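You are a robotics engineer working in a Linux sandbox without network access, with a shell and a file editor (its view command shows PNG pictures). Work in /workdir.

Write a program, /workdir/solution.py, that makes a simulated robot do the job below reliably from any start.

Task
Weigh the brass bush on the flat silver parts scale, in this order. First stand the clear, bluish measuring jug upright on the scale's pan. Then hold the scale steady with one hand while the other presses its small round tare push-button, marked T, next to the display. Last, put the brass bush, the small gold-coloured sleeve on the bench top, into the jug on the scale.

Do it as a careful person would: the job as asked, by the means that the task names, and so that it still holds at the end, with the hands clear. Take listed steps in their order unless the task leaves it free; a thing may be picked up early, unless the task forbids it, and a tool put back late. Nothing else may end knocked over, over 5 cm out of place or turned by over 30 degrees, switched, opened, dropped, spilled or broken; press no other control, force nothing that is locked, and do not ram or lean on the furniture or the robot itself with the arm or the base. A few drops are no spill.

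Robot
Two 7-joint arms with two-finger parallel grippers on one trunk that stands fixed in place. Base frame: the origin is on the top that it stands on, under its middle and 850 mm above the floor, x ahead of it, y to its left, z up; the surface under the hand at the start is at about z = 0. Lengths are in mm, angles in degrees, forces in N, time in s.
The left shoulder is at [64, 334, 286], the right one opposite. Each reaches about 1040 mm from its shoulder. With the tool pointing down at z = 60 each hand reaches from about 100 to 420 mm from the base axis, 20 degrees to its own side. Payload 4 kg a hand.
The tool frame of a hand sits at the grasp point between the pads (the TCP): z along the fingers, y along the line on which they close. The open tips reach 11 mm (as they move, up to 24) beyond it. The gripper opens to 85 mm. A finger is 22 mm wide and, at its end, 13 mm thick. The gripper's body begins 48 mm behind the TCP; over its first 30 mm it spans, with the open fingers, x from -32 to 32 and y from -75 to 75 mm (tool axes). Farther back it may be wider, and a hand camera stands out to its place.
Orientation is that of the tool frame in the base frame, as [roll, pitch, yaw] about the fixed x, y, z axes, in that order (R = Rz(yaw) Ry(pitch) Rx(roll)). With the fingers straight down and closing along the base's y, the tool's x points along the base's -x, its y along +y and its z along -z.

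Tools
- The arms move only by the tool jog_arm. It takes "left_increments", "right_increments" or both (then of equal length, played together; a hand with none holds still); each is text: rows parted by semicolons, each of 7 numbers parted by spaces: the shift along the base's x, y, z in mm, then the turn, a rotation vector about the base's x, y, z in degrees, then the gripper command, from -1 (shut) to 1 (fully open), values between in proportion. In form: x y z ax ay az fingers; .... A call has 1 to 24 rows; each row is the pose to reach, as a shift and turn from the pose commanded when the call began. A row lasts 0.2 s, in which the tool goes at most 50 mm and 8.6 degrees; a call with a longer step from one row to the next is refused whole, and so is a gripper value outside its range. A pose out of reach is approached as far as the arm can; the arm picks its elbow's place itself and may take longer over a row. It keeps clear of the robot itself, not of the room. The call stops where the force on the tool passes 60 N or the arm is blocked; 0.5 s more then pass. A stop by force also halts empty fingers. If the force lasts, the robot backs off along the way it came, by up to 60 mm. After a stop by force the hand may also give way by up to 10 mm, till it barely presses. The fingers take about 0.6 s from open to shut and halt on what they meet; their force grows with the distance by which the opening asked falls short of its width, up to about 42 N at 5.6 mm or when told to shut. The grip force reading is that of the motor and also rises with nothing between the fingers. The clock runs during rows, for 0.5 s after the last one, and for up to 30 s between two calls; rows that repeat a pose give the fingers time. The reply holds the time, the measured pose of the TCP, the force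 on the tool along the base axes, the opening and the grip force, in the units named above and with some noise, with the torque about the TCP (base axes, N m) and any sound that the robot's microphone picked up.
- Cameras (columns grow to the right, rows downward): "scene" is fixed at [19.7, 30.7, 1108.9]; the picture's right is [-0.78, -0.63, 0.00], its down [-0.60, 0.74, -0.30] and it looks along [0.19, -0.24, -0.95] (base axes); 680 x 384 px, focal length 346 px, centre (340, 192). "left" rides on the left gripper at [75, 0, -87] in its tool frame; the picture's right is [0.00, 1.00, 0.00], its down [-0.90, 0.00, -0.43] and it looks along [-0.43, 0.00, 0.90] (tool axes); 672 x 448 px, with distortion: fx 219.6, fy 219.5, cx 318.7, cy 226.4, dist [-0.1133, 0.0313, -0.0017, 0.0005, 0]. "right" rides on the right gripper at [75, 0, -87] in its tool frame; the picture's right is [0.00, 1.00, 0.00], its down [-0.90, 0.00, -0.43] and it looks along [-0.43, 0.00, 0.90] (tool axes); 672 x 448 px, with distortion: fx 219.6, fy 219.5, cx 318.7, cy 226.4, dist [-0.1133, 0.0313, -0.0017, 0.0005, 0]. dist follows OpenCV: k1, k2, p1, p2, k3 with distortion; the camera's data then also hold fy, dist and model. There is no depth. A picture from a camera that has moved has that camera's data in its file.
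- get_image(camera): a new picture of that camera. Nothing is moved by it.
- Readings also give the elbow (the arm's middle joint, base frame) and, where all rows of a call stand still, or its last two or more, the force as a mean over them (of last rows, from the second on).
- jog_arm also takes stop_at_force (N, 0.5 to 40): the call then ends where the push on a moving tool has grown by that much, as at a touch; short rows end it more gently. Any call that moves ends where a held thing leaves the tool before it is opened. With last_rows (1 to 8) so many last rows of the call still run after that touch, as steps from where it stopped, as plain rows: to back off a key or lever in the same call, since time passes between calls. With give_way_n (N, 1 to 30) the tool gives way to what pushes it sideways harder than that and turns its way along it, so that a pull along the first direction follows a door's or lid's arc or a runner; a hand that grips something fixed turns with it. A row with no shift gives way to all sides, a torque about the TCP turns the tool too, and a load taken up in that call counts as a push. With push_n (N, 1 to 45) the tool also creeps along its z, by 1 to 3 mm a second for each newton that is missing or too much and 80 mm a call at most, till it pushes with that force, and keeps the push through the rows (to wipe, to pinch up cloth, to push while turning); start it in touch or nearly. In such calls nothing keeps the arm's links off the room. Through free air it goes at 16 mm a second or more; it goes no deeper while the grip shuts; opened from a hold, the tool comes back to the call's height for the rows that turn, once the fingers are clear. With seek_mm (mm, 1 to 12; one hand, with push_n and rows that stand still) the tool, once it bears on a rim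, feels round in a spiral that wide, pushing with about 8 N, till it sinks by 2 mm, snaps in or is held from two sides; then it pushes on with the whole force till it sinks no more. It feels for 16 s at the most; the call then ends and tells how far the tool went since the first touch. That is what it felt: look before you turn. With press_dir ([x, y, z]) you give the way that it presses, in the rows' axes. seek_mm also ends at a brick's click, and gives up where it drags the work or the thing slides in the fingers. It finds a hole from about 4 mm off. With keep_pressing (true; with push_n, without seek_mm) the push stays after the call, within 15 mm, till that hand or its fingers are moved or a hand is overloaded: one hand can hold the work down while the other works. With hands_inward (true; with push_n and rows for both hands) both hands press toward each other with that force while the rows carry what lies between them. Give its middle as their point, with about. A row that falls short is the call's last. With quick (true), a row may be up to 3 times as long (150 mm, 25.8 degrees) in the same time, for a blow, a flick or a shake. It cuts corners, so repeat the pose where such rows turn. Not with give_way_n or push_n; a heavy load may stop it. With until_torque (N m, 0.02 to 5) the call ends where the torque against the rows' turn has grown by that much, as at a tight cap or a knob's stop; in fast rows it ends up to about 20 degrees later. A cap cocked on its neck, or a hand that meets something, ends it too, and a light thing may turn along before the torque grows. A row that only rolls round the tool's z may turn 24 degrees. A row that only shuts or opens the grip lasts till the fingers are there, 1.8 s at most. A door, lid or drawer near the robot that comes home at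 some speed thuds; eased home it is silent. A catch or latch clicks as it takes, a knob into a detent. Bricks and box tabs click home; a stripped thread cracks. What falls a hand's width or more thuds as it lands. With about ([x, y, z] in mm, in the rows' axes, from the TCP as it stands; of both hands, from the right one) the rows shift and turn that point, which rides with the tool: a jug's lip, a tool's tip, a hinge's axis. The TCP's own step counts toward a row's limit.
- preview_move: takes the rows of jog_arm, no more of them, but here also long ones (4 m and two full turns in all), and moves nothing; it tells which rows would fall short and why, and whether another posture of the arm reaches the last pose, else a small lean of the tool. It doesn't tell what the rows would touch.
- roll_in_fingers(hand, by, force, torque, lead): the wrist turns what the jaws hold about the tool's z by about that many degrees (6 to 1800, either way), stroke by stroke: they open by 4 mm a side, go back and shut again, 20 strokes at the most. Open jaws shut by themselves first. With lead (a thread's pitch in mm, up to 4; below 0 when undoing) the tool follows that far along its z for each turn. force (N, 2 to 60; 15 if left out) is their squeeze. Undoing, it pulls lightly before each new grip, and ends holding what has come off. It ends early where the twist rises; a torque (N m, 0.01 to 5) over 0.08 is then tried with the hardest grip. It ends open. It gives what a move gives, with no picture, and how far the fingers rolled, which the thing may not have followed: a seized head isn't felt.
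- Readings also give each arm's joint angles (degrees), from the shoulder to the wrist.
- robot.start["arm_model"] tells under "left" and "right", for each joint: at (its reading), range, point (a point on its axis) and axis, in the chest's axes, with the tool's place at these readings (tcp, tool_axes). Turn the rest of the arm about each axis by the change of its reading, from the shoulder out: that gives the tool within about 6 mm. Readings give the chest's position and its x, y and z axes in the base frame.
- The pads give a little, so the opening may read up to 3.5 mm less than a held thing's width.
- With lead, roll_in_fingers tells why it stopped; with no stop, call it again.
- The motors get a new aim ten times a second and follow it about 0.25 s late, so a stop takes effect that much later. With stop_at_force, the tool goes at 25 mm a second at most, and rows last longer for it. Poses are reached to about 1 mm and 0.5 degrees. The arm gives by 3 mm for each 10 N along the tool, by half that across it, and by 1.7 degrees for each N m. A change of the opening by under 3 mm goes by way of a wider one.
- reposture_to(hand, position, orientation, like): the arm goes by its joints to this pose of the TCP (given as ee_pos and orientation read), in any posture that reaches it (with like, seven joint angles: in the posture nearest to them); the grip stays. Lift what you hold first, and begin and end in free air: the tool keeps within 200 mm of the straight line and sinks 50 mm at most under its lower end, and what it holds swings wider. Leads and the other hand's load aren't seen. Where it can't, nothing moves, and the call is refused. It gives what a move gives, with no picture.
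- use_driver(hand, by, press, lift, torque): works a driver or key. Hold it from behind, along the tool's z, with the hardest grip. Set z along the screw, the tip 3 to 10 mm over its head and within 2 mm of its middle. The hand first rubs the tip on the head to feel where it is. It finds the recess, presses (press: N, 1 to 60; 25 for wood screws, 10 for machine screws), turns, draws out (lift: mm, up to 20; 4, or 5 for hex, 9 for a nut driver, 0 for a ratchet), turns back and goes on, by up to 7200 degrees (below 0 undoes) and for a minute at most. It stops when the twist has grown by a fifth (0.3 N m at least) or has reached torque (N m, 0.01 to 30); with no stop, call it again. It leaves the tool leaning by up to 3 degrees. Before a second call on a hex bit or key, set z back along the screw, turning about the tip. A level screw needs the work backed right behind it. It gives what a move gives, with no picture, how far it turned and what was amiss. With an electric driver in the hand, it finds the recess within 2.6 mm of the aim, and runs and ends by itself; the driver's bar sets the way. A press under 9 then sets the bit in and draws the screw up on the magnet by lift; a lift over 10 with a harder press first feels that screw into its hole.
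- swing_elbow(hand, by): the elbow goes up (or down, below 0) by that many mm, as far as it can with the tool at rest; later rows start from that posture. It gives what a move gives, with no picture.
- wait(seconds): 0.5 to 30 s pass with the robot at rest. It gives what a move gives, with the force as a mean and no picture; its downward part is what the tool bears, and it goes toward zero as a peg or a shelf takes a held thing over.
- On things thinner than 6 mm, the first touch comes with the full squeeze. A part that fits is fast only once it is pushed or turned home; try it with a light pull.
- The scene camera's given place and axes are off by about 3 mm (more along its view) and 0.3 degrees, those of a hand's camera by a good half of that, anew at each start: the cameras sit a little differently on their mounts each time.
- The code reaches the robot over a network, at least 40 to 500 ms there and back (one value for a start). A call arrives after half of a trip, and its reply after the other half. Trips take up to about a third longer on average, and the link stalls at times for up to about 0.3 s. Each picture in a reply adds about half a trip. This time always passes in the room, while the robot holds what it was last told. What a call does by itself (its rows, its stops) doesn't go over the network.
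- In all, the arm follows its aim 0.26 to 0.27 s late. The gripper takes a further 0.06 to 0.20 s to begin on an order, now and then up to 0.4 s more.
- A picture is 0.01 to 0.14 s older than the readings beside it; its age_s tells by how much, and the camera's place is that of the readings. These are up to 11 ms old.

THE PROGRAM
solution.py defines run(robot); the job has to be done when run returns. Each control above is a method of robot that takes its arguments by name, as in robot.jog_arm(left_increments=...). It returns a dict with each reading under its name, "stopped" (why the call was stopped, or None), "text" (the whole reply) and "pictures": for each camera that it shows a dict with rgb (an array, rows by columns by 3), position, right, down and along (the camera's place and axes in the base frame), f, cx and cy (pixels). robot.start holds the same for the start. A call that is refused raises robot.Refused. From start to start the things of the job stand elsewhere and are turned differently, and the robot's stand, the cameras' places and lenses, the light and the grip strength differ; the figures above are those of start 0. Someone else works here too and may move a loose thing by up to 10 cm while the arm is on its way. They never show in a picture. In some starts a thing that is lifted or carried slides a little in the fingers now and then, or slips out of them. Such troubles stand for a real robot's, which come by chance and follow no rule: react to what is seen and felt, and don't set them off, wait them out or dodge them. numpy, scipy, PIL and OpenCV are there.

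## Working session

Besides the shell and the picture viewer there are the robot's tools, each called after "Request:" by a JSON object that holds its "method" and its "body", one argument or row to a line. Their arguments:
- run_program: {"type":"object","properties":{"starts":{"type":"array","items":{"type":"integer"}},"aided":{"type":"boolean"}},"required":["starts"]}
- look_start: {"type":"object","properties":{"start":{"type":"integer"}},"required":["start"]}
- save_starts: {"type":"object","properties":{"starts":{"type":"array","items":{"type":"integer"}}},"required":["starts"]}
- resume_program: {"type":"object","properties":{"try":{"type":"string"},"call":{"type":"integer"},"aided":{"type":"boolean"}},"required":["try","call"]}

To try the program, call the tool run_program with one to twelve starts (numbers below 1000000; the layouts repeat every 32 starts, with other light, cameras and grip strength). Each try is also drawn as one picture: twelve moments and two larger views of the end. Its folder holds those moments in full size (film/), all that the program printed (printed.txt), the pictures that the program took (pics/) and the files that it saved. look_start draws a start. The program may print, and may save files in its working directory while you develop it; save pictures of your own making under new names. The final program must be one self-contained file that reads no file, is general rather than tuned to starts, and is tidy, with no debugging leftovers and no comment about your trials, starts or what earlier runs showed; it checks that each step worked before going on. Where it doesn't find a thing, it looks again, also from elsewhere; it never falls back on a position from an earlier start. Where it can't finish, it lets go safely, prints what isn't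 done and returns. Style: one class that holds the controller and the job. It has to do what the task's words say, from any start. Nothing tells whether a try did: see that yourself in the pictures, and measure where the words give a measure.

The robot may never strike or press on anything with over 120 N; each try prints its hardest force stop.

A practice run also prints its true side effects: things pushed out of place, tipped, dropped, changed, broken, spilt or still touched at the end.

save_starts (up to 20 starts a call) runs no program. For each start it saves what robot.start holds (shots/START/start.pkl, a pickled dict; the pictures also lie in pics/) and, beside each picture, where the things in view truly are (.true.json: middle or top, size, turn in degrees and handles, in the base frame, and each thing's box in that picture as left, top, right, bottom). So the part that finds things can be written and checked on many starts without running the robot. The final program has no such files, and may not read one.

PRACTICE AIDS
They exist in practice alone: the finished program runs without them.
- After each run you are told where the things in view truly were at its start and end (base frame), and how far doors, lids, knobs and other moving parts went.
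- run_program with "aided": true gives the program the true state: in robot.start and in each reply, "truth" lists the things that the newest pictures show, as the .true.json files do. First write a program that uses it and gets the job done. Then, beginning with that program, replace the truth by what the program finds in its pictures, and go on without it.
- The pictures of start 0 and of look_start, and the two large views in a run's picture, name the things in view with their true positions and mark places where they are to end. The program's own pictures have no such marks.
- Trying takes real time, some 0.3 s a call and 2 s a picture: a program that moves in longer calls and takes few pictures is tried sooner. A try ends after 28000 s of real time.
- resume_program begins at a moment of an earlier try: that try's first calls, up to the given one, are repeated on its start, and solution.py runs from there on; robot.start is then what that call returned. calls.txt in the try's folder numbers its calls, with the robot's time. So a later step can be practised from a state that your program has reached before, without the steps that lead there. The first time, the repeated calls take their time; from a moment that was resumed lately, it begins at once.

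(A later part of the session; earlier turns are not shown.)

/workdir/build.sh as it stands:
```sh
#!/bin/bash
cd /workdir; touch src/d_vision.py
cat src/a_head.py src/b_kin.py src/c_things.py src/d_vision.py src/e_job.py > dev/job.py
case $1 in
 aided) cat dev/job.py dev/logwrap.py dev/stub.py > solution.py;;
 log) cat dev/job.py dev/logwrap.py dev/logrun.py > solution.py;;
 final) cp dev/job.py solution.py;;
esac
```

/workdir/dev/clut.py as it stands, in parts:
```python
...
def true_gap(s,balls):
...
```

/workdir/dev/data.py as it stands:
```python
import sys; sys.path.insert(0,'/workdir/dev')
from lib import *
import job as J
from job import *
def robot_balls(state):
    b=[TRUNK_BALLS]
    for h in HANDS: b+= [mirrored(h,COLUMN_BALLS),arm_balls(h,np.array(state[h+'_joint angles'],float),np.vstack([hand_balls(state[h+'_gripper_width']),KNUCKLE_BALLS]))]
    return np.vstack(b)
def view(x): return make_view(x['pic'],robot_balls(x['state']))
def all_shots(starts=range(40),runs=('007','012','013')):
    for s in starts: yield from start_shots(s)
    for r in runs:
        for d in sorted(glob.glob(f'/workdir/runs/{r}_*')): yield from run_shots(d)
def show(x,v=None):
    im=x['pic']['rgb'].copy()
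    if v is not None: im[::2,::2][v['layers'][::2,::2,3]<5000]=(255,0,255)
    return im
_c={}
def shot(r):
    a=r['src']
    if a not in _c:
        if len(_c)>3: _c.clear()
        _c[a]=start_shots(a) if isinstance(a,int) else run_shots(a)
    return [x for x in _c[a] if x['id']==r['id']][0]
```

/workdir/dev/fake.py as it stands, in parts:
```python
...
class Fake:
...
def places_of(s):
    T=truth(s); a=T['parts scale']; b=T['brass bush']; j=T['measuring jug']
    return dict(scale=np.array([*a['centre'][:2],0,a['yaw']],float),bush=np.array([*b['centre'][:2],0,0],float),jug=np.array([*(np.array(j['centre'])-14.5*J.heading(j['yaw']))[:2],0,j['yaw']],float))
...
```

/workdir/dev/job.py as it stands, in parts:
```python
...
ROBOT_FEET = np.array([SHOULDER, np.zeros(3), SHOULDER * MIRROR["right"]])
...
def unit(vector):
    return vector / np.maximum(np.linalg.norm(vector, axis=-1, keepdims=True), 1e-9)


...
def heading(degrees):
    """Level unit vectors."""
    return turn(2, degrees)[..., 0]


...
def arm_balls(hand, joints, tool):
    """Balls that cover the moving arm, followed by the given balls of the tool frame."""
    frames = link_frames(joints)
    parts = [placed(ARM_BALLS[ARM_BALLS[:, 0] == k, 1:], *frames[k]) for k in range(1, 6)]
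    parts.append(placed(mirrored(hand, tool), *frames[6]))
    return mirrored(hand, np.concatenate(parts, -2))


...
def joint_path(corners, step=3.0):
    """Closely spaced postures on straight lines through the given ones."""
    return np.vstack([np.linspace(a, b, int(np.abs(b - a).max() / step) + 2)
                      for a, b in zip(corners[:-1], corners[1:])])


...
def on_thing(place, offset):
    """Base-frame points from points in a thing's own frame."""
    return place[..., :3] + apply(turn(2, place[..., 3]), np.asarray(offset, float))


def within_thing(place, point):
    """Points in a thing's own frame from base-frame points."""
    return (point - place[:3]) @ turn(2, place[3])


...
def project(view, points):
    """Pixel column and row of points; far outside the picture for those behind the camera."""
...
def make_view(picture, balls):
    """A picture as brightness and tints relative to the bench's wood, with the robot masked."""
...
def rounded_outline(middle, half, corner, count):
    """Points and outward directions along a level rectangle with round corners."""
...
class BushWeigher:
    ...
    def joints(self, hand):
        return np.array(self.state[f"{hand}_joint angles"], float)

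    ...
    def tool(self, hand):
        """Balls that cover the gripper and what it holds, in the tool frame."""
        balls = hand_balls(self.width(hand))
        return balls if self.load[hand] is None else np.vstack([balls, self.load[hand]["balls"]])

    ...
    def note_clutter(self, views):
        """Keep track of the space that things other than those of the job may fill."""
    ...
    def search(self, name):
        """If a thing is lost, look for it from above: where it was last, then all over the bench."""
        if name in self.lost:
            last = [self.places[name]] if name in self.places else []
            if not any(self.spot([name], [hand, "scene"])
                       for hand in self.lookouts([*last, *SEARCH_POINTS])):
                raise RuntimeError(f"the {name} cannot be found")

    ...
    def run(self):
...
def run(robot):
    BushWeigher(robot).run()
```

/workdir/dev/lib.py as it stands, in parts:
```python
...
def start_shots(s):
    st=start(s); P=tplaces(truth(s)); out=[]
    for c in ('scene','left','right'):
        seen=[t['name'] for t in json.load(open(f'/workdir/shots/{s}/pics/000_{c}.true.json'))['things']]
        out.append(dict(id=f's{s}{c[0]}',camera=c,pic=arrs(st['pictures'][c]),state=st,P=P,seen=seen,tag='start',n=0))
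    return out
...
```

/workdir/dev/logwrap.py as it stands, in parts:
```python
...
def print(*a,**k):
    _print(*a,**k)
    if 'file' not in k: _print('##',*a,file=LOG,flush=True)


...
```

View /workdir/dev/a.png

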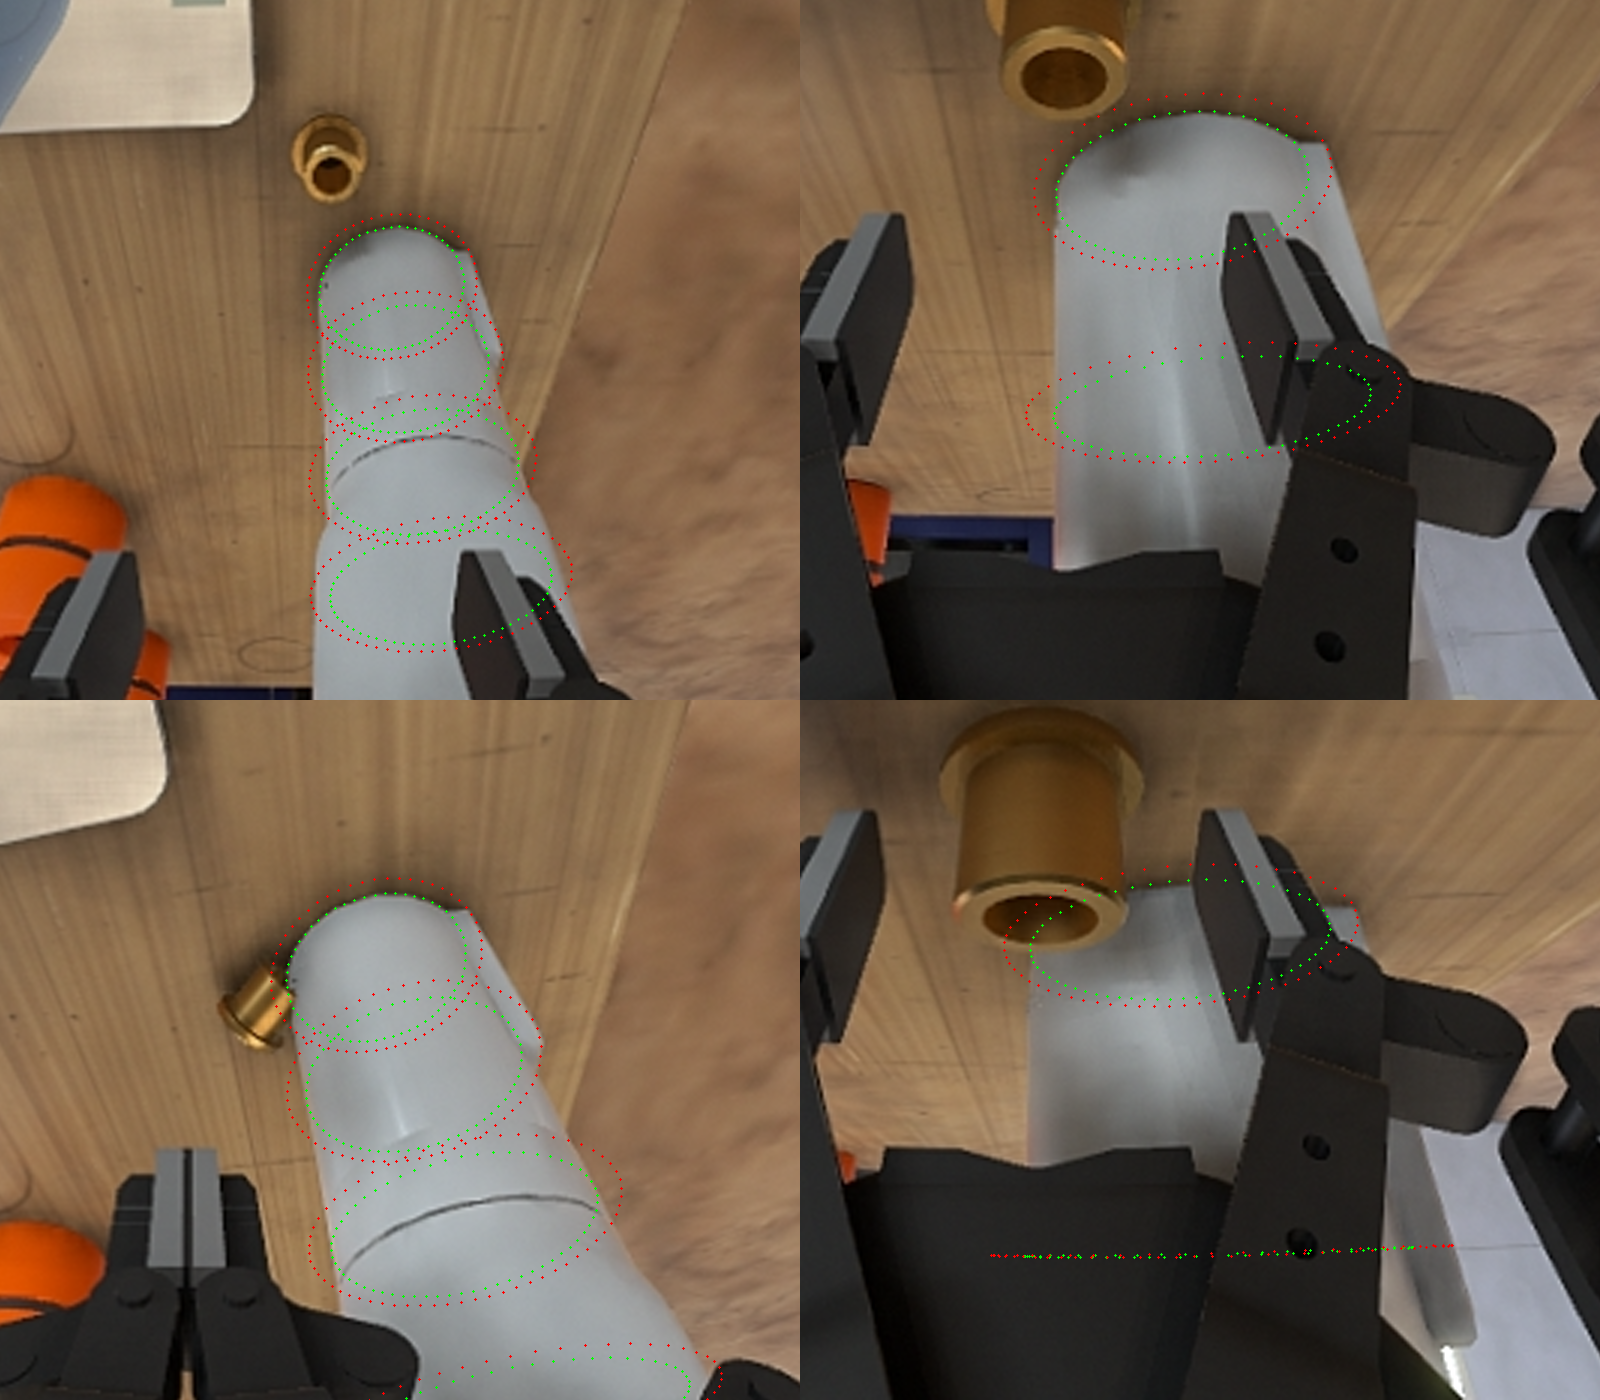

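```bash
cd /workdir && cat dev/fake.py dev/clut.py; cat dev/logwrap.py dev/logrun.py; cat dev/inject2.py
```

```text
"""Offline kinematic stand-in for the robot, to test the planner."""
import sys,time,io,contextlib; sys.path.insert(0,'/workdir/dev')
from lib import *
import job as J
from data import view
from scipy.spatial.transform import Rotation
class Refused(Exception): pass
class Fake:
    Refused=Refused
    def __init__(s,q,places):
        s.q={h:np.array(q[h],float) for h in J.HANDS}; s.w={h:85. for h in J.HANDS}; s.P={k:v.copy() for k,v in places.items()}; s.held={}; s.F={h:0 for h in J.HANDS}; s.t=0; s.log=[]; s.start=s.reply()
    def reply(s,stopped=None,**kw):
        r=dict(stopped=stopped,t=s.t,**kw)
        for h in J.HANDS:
            p,R=J.tool_frame(h,s.q[h]); r[h+'_ee_pos']=p; r[h+'_orientation']=Rotation.from_matrix(R).as_euler('xyz',degrees=True); r[h+'_joint angles']=s.q[h].copy(); r[h+'_gripper_width']=s.w[h]; r[h+'_mean force']=r[h+'_contact_force']=[0,0,s.F[h]-1.6*(h in s.held)]
            if h in s.held:
                n,o,Ro=s.held[h]; s.P[n]=np.append(p+R@o,J.bearing((R@Ro)[:,0]))
        return r
    def wait(s,seconds): s.t+=seconds; return s.reply()
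    def reposture_to(s,hand,position,orientation,like):
        s.t+=0.9+np.abs(s.q[hand]-like).max()/20; s.q[hand]=np.array(like); s.F[hand]=0; s.log.append((hand,s.q[hand])); return s.reply()
    def jog_arm(s,**kw):
        h='left' if 'left_increments' in kw else 'right'
        rows=np.array([[float(v) for v in r.split()] for r in kw[h+'_increments'].split(';')]); s.t+=0.7+0.2*len(rows)
        assert np.linalg.norm(np.diff(np.vstack([np.zeros(7),rows])[:,:3],axis=0),axis=1).max()<=50 and len(rows)<=24
        p,R=J.tool_frame(h,s.q[h]); stopped=None; extra={}
        if 'push_n' in kw: s.F[h]=kw['push_n']
        elif np.abs(rows[:,:6]).max()>0: s.F[h]=0
        for r in rows:
            pose=J.pose_from(p+r[:3],Rotation.from_rotvec(r[3:6],degrees=True).as_matrix()@R)
            if 'stop_at_force' in kw:
                tip=J.hand_balls(0)[-5]; low=(pose[:3]+J.pose_axes(pose)@[-11*np.sign(pose[5]),0,24])[2]
                if h in s.held and s.held[h][0]=='jug' and pose[2]<s.z0+(18 if J.apart(s.P['jug'],s.P['scale'])<80 else 0): stopped='touch'; break
                if s.w[h]<1 and low<18: stopped='touch'; extra={'heard':'click'}; break
            q=J.nudge_arm(h,pose,s.q[h])
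            if not J.joint_room(q)>0: break
            s.q[h]=q
        s.reply()
        want=(rows[-1,6]+1)*42.5; p,R=J.tool_frame(h,s.q[h])
        if h in s.held:
            if want>s.w[h]:
                n=s.held.pop(h)[0]; s.w[h]=want; s.P[n][2]=18 if J.apart(s.P[n],s.P['scale'])<80 else 0
        else:
            s.w[h]=want
            if want<1 and np.abs(rows[:,:6]).max()==0:
                for n,w,ok in (('jug',5,abs(J.apart(p,s.P['jug'])-57)<5 and abs(p[2]-s.P['jug'][2]-122)<20),('bush',29,J.apart(p,s.P['bush'])<5 and p[2]<60)):
                    if ok: s.z0=p[2]-s.P[n][2]-0.5; s.w[h]=w; s.held[h]=(n,R.T@(s.P[n][:3]-p),R.T@J.turn(2,s.P[n][3]))
        s.log.append((h,s.q[h]))
        return s.reply(stopped,**extra)
class Off(J.BushWeigher):
    views=None
    def spot(s,names,cams):
        for n in names:
            if not any(v[0]==n for v in s.robot.held.values()): s.places[n]=s.robot.P[n].copy(); s.lost.discard(n)
        if s.clutter_distance is None:
            s.notes=[]; s.clutter_distance=np.full(J.CELLS.shape[:3],300.)
            if s.views: s.note_clutter(s.views)
        return True
    def display_is_zero(s): return True
    def note(s,tag,hand,touch=None):
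        q=s.joints(hand); g=s.clearance(hand,s.arm(hand),s.arm(s.other(hand)),touch); s.notes.append(f"{tag}:{hand[0]} {s.pose(hand)[5]:.0f},{J.joint_room(q):.0f},{g:.0f}")
    def low_route(s,h,g):
        r=super().low_route(h,g); s.lr.append(r[0]); return r
    def carry(s,*a):
        s.lr=[]; r=super().carry(*a); s.notes.append('c%.0f'%min(s.lr)); return r
    def forget_load(s,hand):
        s.note('put',hand,('jug',62)); super().forget_load(hand)
    def pick_up(s,name,plan,*a,**k):
        super().pick_up(name,plan,*a,**k); s.note(name,plan[0])
    def hold_scale(s,hand,pose): super().hold_scale(hand,pose); s.note('hold' if J.within_thing(s.places['scale'],pose[:3])[1]<0 else 'REAR',hand)
    def press_button(s,hand,pose): super().press_button(hand,pose); s.note('press',hand)
def places_of(s):
    T=truth(s); a=T['parts scale']; b=T['brass bush']; j=T['measuring jug']
    return dict(scale=np.array([*a['centre'][:2],0,a['yaw']],float),bush=np.array([*b['centre'][:2],0,0],float),jug=np.array([*(np.array(j['centre'])-14.5*J.heading(j['yaw']))[:2],0,j['yaw']],float))
def trial(tag,q,P,quiet=False,views=None):
    r=Fake(q,P); t=time.process_time(); o=Off(r); o.views=views; out=io.StringIO()
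    with contextlib.redirect_stdout(out): o.run()
    txt=out.getvalue().replace('\n',' ')
    if not quiet or txt!='Done. ': print(tag,f'cpu{time.process_time()-t:.0f} t{r.t:.0f} n{len(r.log)}',' | '.join(o.notes),txt[:160],flush=True)
    return r,txt
if __name__=='__main__':
    for s in (eval(sys.argv[1]) if len(sys.argv)>1 else range(32)):
        d=start(s); trial(s,{h:d[h+'_joint angles'] for h in J.HANDS},places_of(s),views=[view(x) for x in start_shots(s)] if len(sys.argv)>2 else None)
from data import *
import json
JOB=('measuring jug','parts scale','brass bush','jug')
def things(s):
    T={}
    for c in ['scene','left','right']:
        for t in json.load(open(f'/workdir/shots/{s}/pics/000_{c}.true.json'))['things']:
            if t.get('centre') and t.get('size') and len(t['size'])==3 and t['name'] not in JOB: T[(t['name'],tuple(t['centre']))]=t
    return list(T.values())
UNIQ=('rubber stamp','lid','steel parts dish','spray degreaser','red plug gauge','green plug gauge','inspection card','sponge')
def build():
    W=[]; F={}; todo=list(range(32))
    for t in things(0): W.append((t['name'],np.array(t['centre']),np.array(t['size']),t.get('yaw') or 0))
    for _ in range(4):
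      for s in todo[:]:
        T=things(s); f=None
        for t in T:
            w=[w for w in W if w[0]==t['name']]
            if t['name'] in UNIQ and w and t.get('yaw') is not None:
                a=round((t['yaw']-w[0][3])/90)*90; f=np.append(np.array(t['centre'])-turn(2,a)@w[0][1],a); break
        if f is None: continue
        F[s]=f; todo.remove(s)
        for t in T:
            c=within_thing(f,np.array(t['centre']))
            if not any(w[0]==t['name'] and np.linalg.norm(w[1]-c)<15 for w in W): W.append((t['name'],c,np.array(t['size']),(t.get('yaw') or 0)-f[3]))
    return W,F,todo
W,F,TODO=build()
W.append(('orange blank',np.array([330,670,69.]),np.array([110,110,137.]),0)); W.append(('tray',np.array([520,620,70.]),np.array([240,300,145.]),0))
def fit_frames():
    for s in TODO:
        V=[view(x) for x in start_shots(s)]
        x,y,a=combinations(range(-900,901,50),range(-900,901,50),(0,90,180,270)); f=np.c_[x,y,0*x,a]; sc=0
        for v in V:
            g=lambda p: np.nan_to_num(sample(v,on_thing(f,p)))
            sc=sc+sum((g([330+dx,410+dy,137])[:,1]<-1.0)*1. for dx,dy in((38,0),(-38,0),(0,38),(0,-38)))+sum((g([342+dx,-692+dy,3])[:,1]>1.1)*.7 for dx,dy in((60,60),(-60,60),(60,-60),(-60,-60)))+sum((g([430+dx,150+dy,1])[:,0]>0.4)*.7 for dx,dy in((25,35),(-25,35),(25,-35),(-25,-35)))+2*(g([535,-630,30])[:,2]>0.3)
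        F[s]=f[sc.argmax()]; print(s,F[s],np.sort(sc)[-2:])
    pickle.dump(F,open('/workdir/dev/frames.pkl','wb'))
if os.path.exists('/workdir/dev/frames.pkl'): F=pickle.load(open('/workdir/dev/frames.pkl','rb'))
else: fit_frames()
# the bottle under the lid, the second dish
W.append(('bottle',np.array([670,-620,105.]),np.array([66,66,210.]),0)); W.append(('dish2',np.array([630,-240,21.]),np.array([150,150,42.]),0))
def true_gap(s,balls):
    b=within_thing(F[s],balls[...,:3]); best=(1e9,'')
    for n,c,size,yaw in W:
        if size[2]<12: continue
        l=np.abs((b-c)@turn(2,yaw))
        if abs(size[0]-size[1])<6: d=np.hypot(np.maximum(np.hypot(l[...,0],l[...,1])-size[0]/2,0),np.maximum(l[...,2]-size[2]/2,0))
        else: d=np.linalg.norm(np.maximum(l-size/2,0),axis=-1)
        best=min(best,((d-balls[...,3]).min(),n))
    return best
if __name__=='__main__':
    print(TODO); print({s:f.round().astype(int).tolist() for s,f in F.items()})
    for w in W:
        if w[2][2]>12: print(w[0],w[1].round(),w[2],w[3])


LOG=open('log.txt','w')
def log(*a): print(*a,file=LOG,flush=True)
_print=print
def print(*a,**k):
    _print(*a,**k)
    if 'file' not in k: _print('##',*a,file=LOG,flush=True)


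class LogRobot:
    """Dev only: logs every call, keeps the truth."""
    def __init__(s,robot):
        s.r=robot; s.start=robot.start; s.Refused=robot.Refused; s.T={}; s.n=0; s.shots=[]; s.upd(robot.start,'start'); s.state=robot.start
    def upd(s,r,tag):
        t=r.get('truth'); s.seen=set()
        if t:
            for x in (t['things'] if isinstance(t,dict) else t):
                n=x['name']; s.seen.add(n)
                if n in('measuring jug','parts scale','brass bush') and n in s.T and (np.abs(np.subtract(x['centre'],s.T[n]['centre'])).max()>2 or x['tilt']!=s.T[n]['tilt']): log('      truth',n,x['centre'],x['yaw'],x['tilt'])
                if n in('measuring jug','parts scale','brass bush') and n in s.T and np.abs(np.subtract(x['centre'],s.T[n]['centre']))[:2].max()>12 and x['centre'][2]==s.T[n]['centre'][2] and x['foot_top_z'][0]<20: print(s.n,'MOVED',n,s.T[n]['centre'],x['centre'],x['yaw']-s.T[n]['yaw'])
                s.T[n]=x
    def __getattr__(s,name):
        f=getattr(s.r,name)
        def call(**kw):
            import time
            s.n+=1; t0=time.process_time()
            try: r=f(**kw)
            except s.Refused as e:
                log(s.n,name,'REFUSED',str(e)[:300],kw); raise
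            h=kw.get('hand') or ('left' if 'left_increments' in kw else 'right' if 'right_increments' in kw else None)
            extra={k:v for k,v in r.items() if not k.startswith(('left_','right_','chest','stopped')) and k not in('text','t','truth','pictures','taken') and 'allow a turn' not in k}
            I=lambda v:'['+' '.join('%d'%round(a) for a in v)+']'
            if name=='get_image': log(s.n,'pic',kw['camera'])
            elif h:
                dq=' dq=%d'%np.abs(np.subtract(kw['like'],r[h+'_joint angles'])).max() if 'like' in kw else ''
                log(s.n,'t%.0f'%r['t'],name[:3],h[0],I(r[h+'_ee_pos']),'q',I(r[h+'_joint angles'])+dq,'F',I(r[h+'_contact_force']),'w',r[h+'_gripper_width'],('STOP '+r['stopped'][:90] if 'as much as was asked' not in r['stopped'] else 'touch') if r['stopped'] else '',extra or '')
            else: log(s.n,name,r['left_mean force'],r['right_mean force'],extra or '')
            if name!='get_image' and name!='preview_move': s.state=r
            s.upd(r,name)
            if r.get('heard') and 'click' not in r['heard']: print(s.n,'heard',r['heard'])
            if name=='get_image':
                s.shots.append(dict(n=s.n,camera=kw['camera'],pic=r['pictures'][kw['camera']],state={k:v for k,v in s.state.items() if k.startswith(('left_','right_'))},truth={k:s.T[k] for k in ('measuring jug','jug','parts scale','brass bush') if k in s.T},seen=sorted(s.seen),tag=getattr(s,'tag',None) if 'tag' in s.__dict__ else None))
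            return r
        return call
    def save(s):
        import pickle
        for x in s.shots:
            if 'rgb' in x['pic']: x['pic']=dict(x['pic']); x['pic']['png']=cv2.imencode('.png',x['pic'].pop('rgb'))[1]
        pickle.dump(s.shots,open('shots.pkl','wb'))


class Logged(BushWeigher):
    def spot(s,names,cameras):
        s.robot.tag='+'.join(names); r=super().spot(names,cameras)
        log('   spot',list(names),list(cameras),r,{n:s.places[n].round().astype(int).tolist() for n in names if n in s.places},'lost',sorted(s.lost)); return r
    def mind_jug(s,hand):
        n=len(s.robot.shots); b=s.places.get('jug')
        try: super().mind_jug(hand)
        finally:
            for x in s.robot.shots[n:]: x['tag']='mind'; x['hand']=hand
            if b is not None: log('   MIND',len(s.robot.shots)-n,'pics, shift %.0f'%apart(b,s.places['jug']),'yaw %.0f'%wrap(b[3]-s.places['jug'][3]))
    def display_is_zero(s):
        s.robot.tag='display0'; return super().display_is_zero()
    def lookouts(s,points):
        for h in super().lookouts(points): print('lookout',h,s.robot.tag); yield h
    def hold_scale(s,hand,pose):
        y=within_thing(s.places['scale'],pose[:3])[1]
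        if y>0: print('rear hold')
        super().hold_scale(hand,pose)

_rd=read_display
def read_display(view,scale):
    r=_rd(view,scale); log('   display',r); return r

def run(robot):
    r=LogRobot(robot); w=Logged(r)
    try:
        w.run(); r.tag='end'
        r.get_image(camera='scene')
    finally:
        r.save(); np.savez_compressed('clutter.npz',empty=w.empty,filled=w.filled)


class Faulty(Logged):
    """Dev only: once, pretends that the jug has left the pan when the bush is over it."""
    fired=False
    def jug_is_on_pan(s):
        if any(l and l['name']=='bush' for l in s.load.values()) and not s.fired:
            s.fired=True; print('INJECT off pan'); return False
        return super().jug_is_on_pan()
Logged=Faulty
```

```bash
cd /workdir/dev && export OMP_NUM_THREADS=1 OPENBLAS_NUM_THREADS=1 && cat > fake4.py <<'E'
"""bush step only: bush put hard against the robot's feet, the scale or the jug"""
from fake import *
import clut
from multiprocessing import Pool
def bush_place(s,P,kind,rng):
    for _ in range(300):
        a=rng.uniform(0,360)
        if kind=='col':
            c=J.ROBOT_FEET[0 if P['scale'][1]>0 else 2]*[1,1,0]; p=c+rng.uniform(58,75)*J.heading(a)
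            if p[0]<40: continue
        elif kind=='trunk':
            p=rng.uniform(72,90)*J.heading(a)
            if p[0]<0: continue
        elif kind=='scale':
            pts,out=J.rounded_outline(np.zeros(3),J.SCALE_HALF,18.,100); k=rng.integers(100); p=J.on_thing(P['scale'],pts[k]+18*out[k])
        elif kind=='jug':
            p=P['jug'][:3]+rng.uniform(66,85)*J.heading(a)
            if not (np.abs(J.within_thing(P['scale'],p)[:2])<J.SCALE_HALF).all(): continue
        if kind in('col','trunk') and (np.abs(J.within_thing(P['scale'],p)[:2])<J.SCALE_HALF+15).all(): continue
        if clut.true_gap(s,np.array([[*p[:2],16,16]]))[0]<0: continue
        return np.append(p,0)
class Rec(Off):
    def follow(s,hand,corners):
        path=J.joint_path([s.joints(hand),s.joints(hand),*corners]); s.chk(hand,path,'go'); super().follow(hand,corners)
    def jog(s,hand,rows,**k):
        r=super().jog(hand,rows,**k); s.chk(hand,s.joints(hand)[None],'jog'); return r
    def chk(s,hand,path,tag):
        g=clut.true_gap(s.layout,J.arm_balls(hand,path,s.tool(hand))); s.worst=min(s.worst,(round(g[0]),g[1],tag))
def one(a):
    s,kind,k=a; P=places_of(s); rng=np.random.default_rng(s*100+k)
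    P['jug']=np.append(J.on_thing(P['scale'],J.PAN),P['scale'][3]+90+rng.choice([-60,-30,0,0,30,60]))
    if kind!='home': P['bush']=bush_place(s,P,kind,rng)
    if P['bush'] is None: return None
    b=P['bush'].copy()
    r=Fake({h:J.PARKED for h in J.HANDS},P); o=Rec(r); o.layout=s; o.worst=(999,); o.views=[view(x) for x in start_shots(s)]
    o.places=places_of(s); o.lost=set(); o.note_clutter(o.views); o.notes=[]; o.tared=True; o.PATIENCE=2
    out=io.StringIO()
    with contextlib.redirect_stdout(out): o.run()
    return s,kind,b.round()[:3],J.within_thing(P['scale'],b[:3]).round()[:2],o.worst,out.getvalue().replace('\n',' '),o.notes
if __name__=='__main__':
  for kind in sys.argv[1].split(','):
    R=[r for r in Pool(2).map(one,[(s,kind,k) for s in range(32) for k in range(int(sys.argv[2]))],1) if r]
    print(kind,'done',sum(r[5].endswith('Done. ') for r in R),'of',len(R),'gaps',sorted(r[4][0] for r in R)[:10])
    if len(sys.argv)>3:
      for r in R:
        if r[4][0]<5 or r[5]!='Done. ' or sys.argv[3]=='all': print(*r[:5],r[5][:70],' | '.join(r[6])[:100])
E
cd /workdir && ./build.sh none && cd dev && time python3 fake4.py col,trunk,scale,jug 2
```

```text
col done 29 of 64 gaps [14, 18, 33, 55, 56, 62, 71, 80, 82, 85]
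trunk done 28 of 64 gaps [-8, -2, 6, 9, 19, 69, 86, 87, 94, 109]
scale done 59 of 64 gaps [20, 53, 57, 64, 69, 70, 70, 84, 85, 91]
jug done 28 of 64 gaps [37, 49, 60, 67, 95, 95, 120, 120, 121, 129]
real	7m19.667s
user	13m38.784s
sys	0m33.013s
```

```bash
cd /workdir/dev && export OMP_NUM_THREADS=1 OPENBLAS_NUM_THREADS=1 && cat > trunk.py <<'E'
import json, cv2, numpy as np, sys, glob
import final_c as J
# hand pictures that show the trunk's foot from near and low
C=[]
for f in glob.glob('../runs/04[0-8]_*/pics/*_left.json')+glob.glob('../runs/04[0-8]_*/pics/*_right.json')+glob.glob('../runs/03[0-9]_*/pics/*_left.json')+glob.glob('../runs/03[0-9]_*/pics/*_right.json'):
    if 'true' in f: continue
    p=json.load(open(f))
    if 'position' not in p: continue
    e=np.array(p['position']); d=np.array([20,0,50])-e; r=np.linalg.norm(d)
    c=d@p['along']/r; dn=d@p['down']/r
    if c>0.6 and r<330 and dn<0.15: C.append((round(float(np.degrees(np.arctan2(e[1],e[0])))),round(r),round(e[2]),round(c,2),f))
C.sort(); print(len(C))
for c in C[::max(1,len(C)//50)]: print(c)
E
python3 trunk.py
```

```text
194
(-119, 292, 271, np.float64(0.63), '../runs/034_start1073/pics/082_left.json')
(-106, 289, 294, np.float64(0.82), '../runs/034_start1047/pics/025_left.json')
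(-105, 218, 200, np.float64(0.69), '../runs/045_start1047/pics/043_left.json')
(-105, 272, 273, np.float64(0.8), '../runs/034_start1047/pics/033_left.json')
(-104, 272, 273, np.float64(0.79), '../runs/047_start1079/pics/017_left.json')
(-104, 274, 273, np.float64(0.79), '../runs/045_start1047/pics/041_left.json')
(-104, 290, 294, np.float64(0.81), '../runs/047_start1079/pics/014_left.json')
(-103, 216, 201, np.float64(0.69), '../runs/047_start1079/pics/054_left.json')
(-103, 274, 272, np.float64(0.78), '../runs/047_start1079/pics/071_left.json')
(-103, 291, 295, np.float64(0.81), '../runs/047_start1079/pics/049_left.json')
(-89, 290, 294, np.float64(0.83), '../runs/036_start2057/pics/043_left.json')
(-85, 194, 131, np.float64(0.75), '../runs/048_start3072/pics/085_left.json')
(-84, 189, 129, np.float64(0.63), '../runs/036_start2055/pics/061_left.json')
(-83, 186, 129, np.float64(0.75), '../runs/036_start2048/pics/074_left.json')
(-83, 191, 129, np.float64(0.68), '../runs/048_start3081/pics/064_left.json')
(-81, 190, 128, np.float64(0.73), '../runs/035_start1056/pics/068_left.json')
(-81, 313, 315, np.float64(0.88), '../runs/048_start3072/pics/062_left.json')
(-80, 313, 315, np.float64(0.82), '../runs/036_start2055/pics/039_left.json')
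(-74, 307, 309, np.float64(0.73), '../runs/035_start1085/pics/134_left.json')
(-71, 310, 311, np.float64(0.72), '../runs/036_start2056/pics/126_left.json')
(-69, 208, 221, np.float64(0.63), '../runs/034_start1079/pics/030_left.json')
(-68, 312, 273, np.float64(0.86), '../runs/042_start2053/pics/027_left.json')
(-66, 307, 308, np.float64(0.69), '../runs/048_start3080/pics/109_left.json')
(-62, 299, 273, np.float64(0.61), '../runs/036_start2051/pics/033_left.json')
(-61, 185, 129, np.float64(0.75), '../runs/035_start1071/pics/071_left.json')
(-57, 308, 310, np.float64(0.87), '../runs/036_start2049/pics/309_right.json')
(-52, 280, 236, np.float64(0.71), '../runs/036_start2049/pics/316_right.json')
(-50, 258, 272, np.float64(0.66), '../runs/034_start1070/pics/047_right.json')
(-42, 278, 193, np.float64(0.76), '../runs/035_start1072/pics/078_right.json')
(-41, 281, 311, np.float64(0.67), '../runs/042_start2052/pics/039_left.json')
(-33, 211, 238, np.float64(0.63), '../runs/048_start3075/pics/030_right.json')
(-28, 314, 219, np.float64(0.64), '../runs/044_start1072/pics/069_right.json')
(-27, 304, 273, np.float64(0.63), '../runs/035_start1077/pics/024_left.json')
(-25, 286, 309, np.float64(0.65), '../runs/036_start2051/pics/107_left.json')
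(-24, 281, 192, np.float64(0.73), '../runs/036_start2056/pics/079_left.json')
(-23, 329, 272, np.float64(0.71), '../runs/034_start1078/pics/014_right.json')
(-21, 284, 311, np.float64(0.7), '../runs/042_start2055/pics/036_left.json')
(-20, 272, 295, np.float64(0.65), '../runs/035_start1067/pics/016_right.json')
(-18, 260, 199, np.float64(0.82), '../runs/036_start2049/pics/271_right.json')
(-18, 310, 274, np.float64(0.87), '../runs/036_start2049/pics/263_right.json')
(-10, 302, 195, np.float64(0.64), '../runs/048_start3075/pics/069_left.json')
(-10, 304, 194, np.float64(0.63), '../runs/036_start2051/pics/072_left.json')
(-5, 248, 295, np.float64(0.82), '../runs/036_start2049/pics/179_right.json')
(-5, 305, 295, np.float64(0.83), '../runs/036_start2049/pics/155_right.json')
(-4, 247, 294, np.float64(0.82), '../runs/036_start2049/pics/166_right.json')
(-4, 294, 273, np.float64(0.8), '../runs/036_start2049/pics/298_right.json')
(-3, 197, 188, np.float64(0.73), '../runs/047_start1069/pics/130_left.json')
(0, 240, 200, np.float64(0.7), '../runs/036_start2049/pics/137_right.json')
(0, 275, 252, np.float64(0.76), '../runs/036_start2049/pics/114_right.json')
(0, 291, 274, np.float64(0.78), '../runs/036_start2049/pics/143_right.json')
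(1, 235, 273, np.float64(0.72), '../runs/048_start3077/pics/015_right.json')
(1, 276, 194, np.float64(0.72), '../runs/048_start3076/pics/061_left.json')
(2, 187, 222, np.float64(0.67), '../runs/034_start1061/pics/018_right.json')
(2, 275, 194, np.float64(0.73), '../runs/036_start2052/pics/062_left.json')
(3, 257, 295, np.float64(0.73), '../runs/042_start2053/pics/013_right.json')
(5, 273, 295, np.float64(0.71), '../runs/042_start2051/pics/011_left.json')
(5, 328, 309, np.float64(0.8), '../runs/048_start3072/pics/129_right.json')
(6, 255, 273, np.float64(0.68), '../runs/042_start2051/pics/013_left.json')
(10, 289, 308, np.float64(0.63), '../runs/035_start1071/pics/150_left.json')
(10, 309, 330, np.float64(0.65), '../runs/047_start1071/pics/163_left.json')
(21, 287, 277, np.float64(0.71), '../runs/034_start1073/pics/046_right.json')
(52, 289, 294, np.float64(0.61), '../runs/048_start3078/pics/011_right.json')
(54, 290, 294, np.float64(0.61), '../runs/037_start2054/pics/011_right.json')
(63, 238, 273, np.float64(0.71), '../runs/048_start3075/pics/015_right.json')
(63, 295, 294, np.float64(0.78), '../runs/034_start1068/pics/010_right.json')
```

```bash
cd /workdir/dev && export OMP_NUM_THREADS=1 OPENBLAS_NUM_THREADS=1 && cat > trunk2.py <<'E'
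import json, cv2, numpy as np, sys
import job as J
ims=[]
for n in ['048_start3072/pics/085_left','035_start1071/pics/071_left','047_start1069/pics/130_left','048_start3076/pics/061_left']:
    im=cv2.imread('../runs/'+n+'.png'); p=json.load(open('../runs/'+n+'.json'))
    p=dict(p); p['rgb']=im[...,::-1]
    v=J.make_view(p,np.zeros((0,4)))
    S=3
    big=cv2.resize(im,None,fx=S,fy=S,interpolation=cv2.INTER_CUBIC)
    big=(255*(big/255.)**0.6).astype(np.uint8)
    for b in J.TRUNK_BALLS:
        if b[2]>200: continue
        ray=b[:3]-v['position']; d=np.linalg.norm(ray); al=ray/d; side=J.unit(np.cross(al,v['axes'][:,0]))
        ring=J.heading(np.arange(0,360,5))@[side,np.cross(al,side),al]
        for q in J.project(v,b[:3]+b[3]/np.sqrt(1-(b[3]/d)**2)*ring): cv2.circle(big,tuple(int(a) for a in (q+0.5)*S),1,(0,0,255),-1)
    for r,z,c in ((45,0,(0,255,0)),):
        for q in J.project(v,np.array([0,0,z])+r*J.heading(np.arange(0,360,6.))): cv2.circle(big,tuple(int(a) for a in (q+0.5)*S),1,c,-1)
    for x in range(-100,101,20):
        for z in range(0,141,20):
            q=J.project(v,np.array([x,0,z*1.])); cv2.circle(big,tuple(int(a) for a in (q+0.5)*S),2,(0,255,255) if x and z else (255,255,0),-1)
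    c=J.project(v,np.array([0,0,60.]))*S
    x0=int(np.clip(c[0]-400,0,big.shape[1]-800)); y0=int(np.clip(c[1]-350,0,big.shape[0]-700))
    ims.append(big[y0:y0+700,x0:x0+800])
cv2.imwrite('a.png',np.vstack([np.hstack(ims[:2]),np.hstack(ims[2:])]))
E
python3 trunk2.py
```

```text
(no output)
```

View /workdir/dev/a.png

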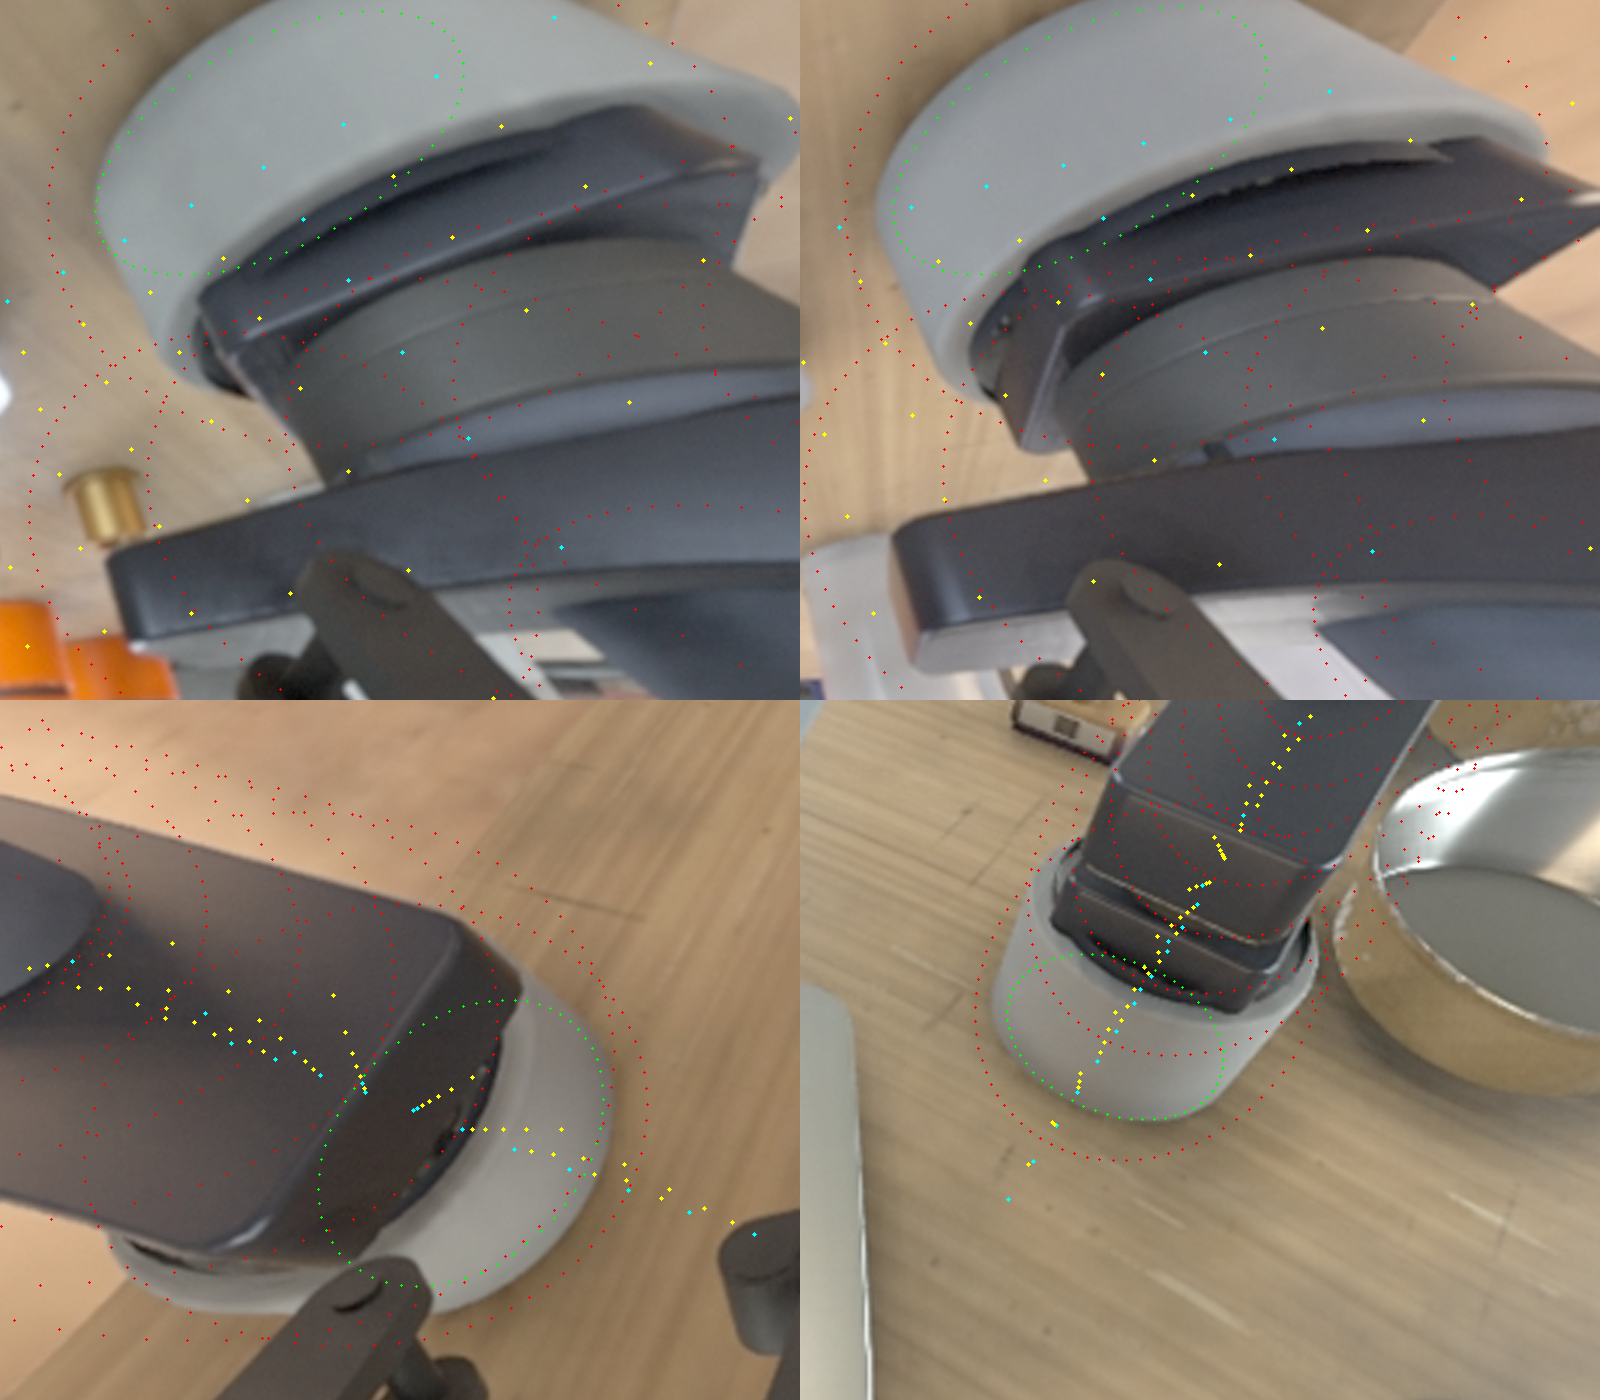

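```bash
cd /workdir && cat > dev/slips.py <<'E'
import glob,re
for f in sorted(glob.glob('runs/*/log.txt')):
    L=open(f).read().split('\n')
    for i,l in enumerate(L):
        if l.startswith('##') and 'bush slipped' in l:
            mv=[x for x in L[max(0,i-6):i] if re.match(r'\d+ t\d+',x)]
            tr=[x.strip() for x in L[max(0,i-3):i+14] if 'truth brass' in x]
            sc=[x for x in L[:i+20] if "spot" in x and "'scale': " in x]
            m=re.search(r"'scale': (\[.*?\])",sc[-1]).group(1) if sc else ''
            print(f[5:19],[re.search(r'(rep|jog) \w \[.*?\]',x).group(0) for x in mv[-2:] if re.search(r'(rep|jog) \w \[.*?\]',x)],tr[-1][17:] if tr else None,m)
E
python3 dev/slips.py; grep -c "bush slipped" runs/*/printed.txt | awk -F: '{n++; if($2>0)k++; s+=$2} END{print n,k,s}'; grep -L "^Done" runs/0[2-4]*/printed.txt
```

```text
012_start6/log ['rep l [136 508 245]', 'rep l [189 436 244]'] [200.0, 439.0, 62.0] -84.0 0 
012_start8/log ['jog l [291 -31 84]', 'rep l [256 -65 212]'] [251.0, -67.0, 205.0] 75.0 0 
012_start9/log ['jog r [133 267 37]', 'jog r [134 269 83]'] [134.0, 266.0, 62.0] -126.0 0 
012_start9/log ['jog r [134 266 82]', 'rep r [168 122 83]'] [175.0, 126.0, 60.0] -140.0 0 
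017_start143/l ['jog l [430 354 32]', 'jog l [430 355 76]'] None [196, 6, 0, 283]
017_start143/l ['jog l [434 353 76]', 'rep l [401 302 221]'] None [196, 6, 0, 283]
017_start143/l ['jog l [521 168 77]', 'rep l [407 109 77]'] None [196, 6, 0, 283]
017_start143/l ['rep l [410 105 76]', 'rep l [347 74 222]'] None [201, 6, 0, 282]
017_start150/l ['jog r [248 -716 77]', 'rep r [256 -649 229]'] None [286, -507, 0, 81]
017_start150/l ['jog r [192 -688 34]', 'jog r [192 -687 76]'] None [286, -507, 0, 81]
017_start151/l ['jog r [167 306 77]', 'rep r [167 306 77]'] None [236, -11, 0, 280]
017_start154/l ['jog l [264 -386 77]', 'rep l [263 -386 77]'] None [260, -101, 0, 126]
018_start169/l ['rep r [166 125 75]', 'rep r [182 59 219]'] None [207, -83, 0, 253]
018_start169/l ['jog r [180 97 30]', 'jog r [181 96 76]'] None [208, -83, 0, 253]
021_start178/l ['jog r [150 60 76]', 'rep r [152 66 229]'] None [200, -77, 0, 83]
021_start178/l ['jog r [146 53 76]', 'rep r [146 52 230]'] None [202, -78, 0, 84]
021_start180/l ['jog l [214 -342 31]', 'jog l [213 -343 77]'] None [256, -84, 0, 255]
022_start179/l ['rep l [223 -393 76]', 'rep l [244 -326 221]'] None [300, -188, 0, 83]
022_start179/l ['jog l [239 -344 32]', 'jog l [238 -343 76]'] None [300, -188, 0, 83]
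026_start1047/ ['jog r [166 306 77]', 'rep r [194 204 76]'] [184.0, 264.0, 16.0] 18.0 0 [236, -4, 0, 280]
034_start1047/ ['jog r [166 306 31]', 'jog r [165 306 75]'] None [240, -6, 0, 281]
034_start1047/ ['jog r [166 305 31]', 'jog r [166 305 76]'] [170.0, 301.0, 16.0] 22.0 0 [236, -2, 0, 279]
034_start1047/ ['jog r [169 301 31]', 'jog r [169 300 76]'] None [235, -2, 0, 280]
035_start1058/ ['jog r [3 -726 76]', 'rep r [79 -676 77]'] [66.0, -700.0, 16.0] -134.0 0 [276, -539, 0, 134]
035_start1072/ ['rep r [179 166 77]', 'rep r [188 98 222]'] [226.0, 143.0, 16.0] 60.0 0 [196, -60, 0, 316]
035_start1072/ ['jog r [227 141 32]', 'jog r [226 142 76]'] None [196, -59, 0, 315]
035_start1072/ ['jog r [225 140 76]', 'rep r [222 101 221]'] [224.0, 108.0, 16.0] 60.0 0 [197, -61, 0, 317]
035_start1077/ ['jog r [224 304 31]', 'jog r [225 304 77]'] None [195, -11, 0, 313]
035_start1085/ ['jog l [85 -147 31]', 'jog l [86 -147 76]'] [85.0, -156.0, 16.0] 30.0 0 [288, -152, 0, 99]
035_start1085/ ['jog l [82 -158 76]', 'rep l [123 -158 221]'] [121.0, -160.0, 16.0] 45.0 0 [286, -150, 0, 99]
035_start1085/ ['jog l [116 -162 78]', 'rep l [122 -161 222]'] [124.0, -166.0, 16.0] 50.0 0 [286, -152, 0, 98]
035_start1087/ ['rep r [164 -502 231]', 'rep r [240 -467 231]'] [274.0, -363.0, 16.0] -113.0 0 [218, -118, 0, 77]
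047_start1069/ ['rep r [523 46 166]'] [486.0, 64.0, 16.0] 158.0 0 [238, 86, 0, 268]
047_start1079/ ['jog r [167 307 76]', 'rep r [195 204 76]'] [205.0, 217.0, 16.0] 18.0 0 [235, -11, 0, 281]
047_start1085/ ['jog l [90 -149 76]', 'rep l [122 -150 221]'] [104.0, -232.0, 18.0] -35.0 100 [291, -147, 0, 101]
047_start1085/ ['jog l [102 -231 76]', 'rep l [109 -156 221]'] [117.0, -251.0, 16.0] 61.0 0 [288, -148, 0, 99]
176 32 51
runs/020_start160/printed.txt
runs/021_start177/printed.txt
runs/027_start1047/printed.txt
runs/028_start1047/printed.txt
runs/029_start1047/printed.txt
runs/030_start1047/printed.txt
runs/031_start1047/printed.txt
runs/032_start1047/printed.txt
runs/033_start1047/printed.txt
runs/036_start2049/printed.txt
runs/037_start2049/printed.txt
runs/037_start2054/printed.txt
runs/038_start2049/printed.txt
runs/039_start2049/printed.txt
runs/041_start2049/printed.txt
runs/048_start3082/printed.txt
```

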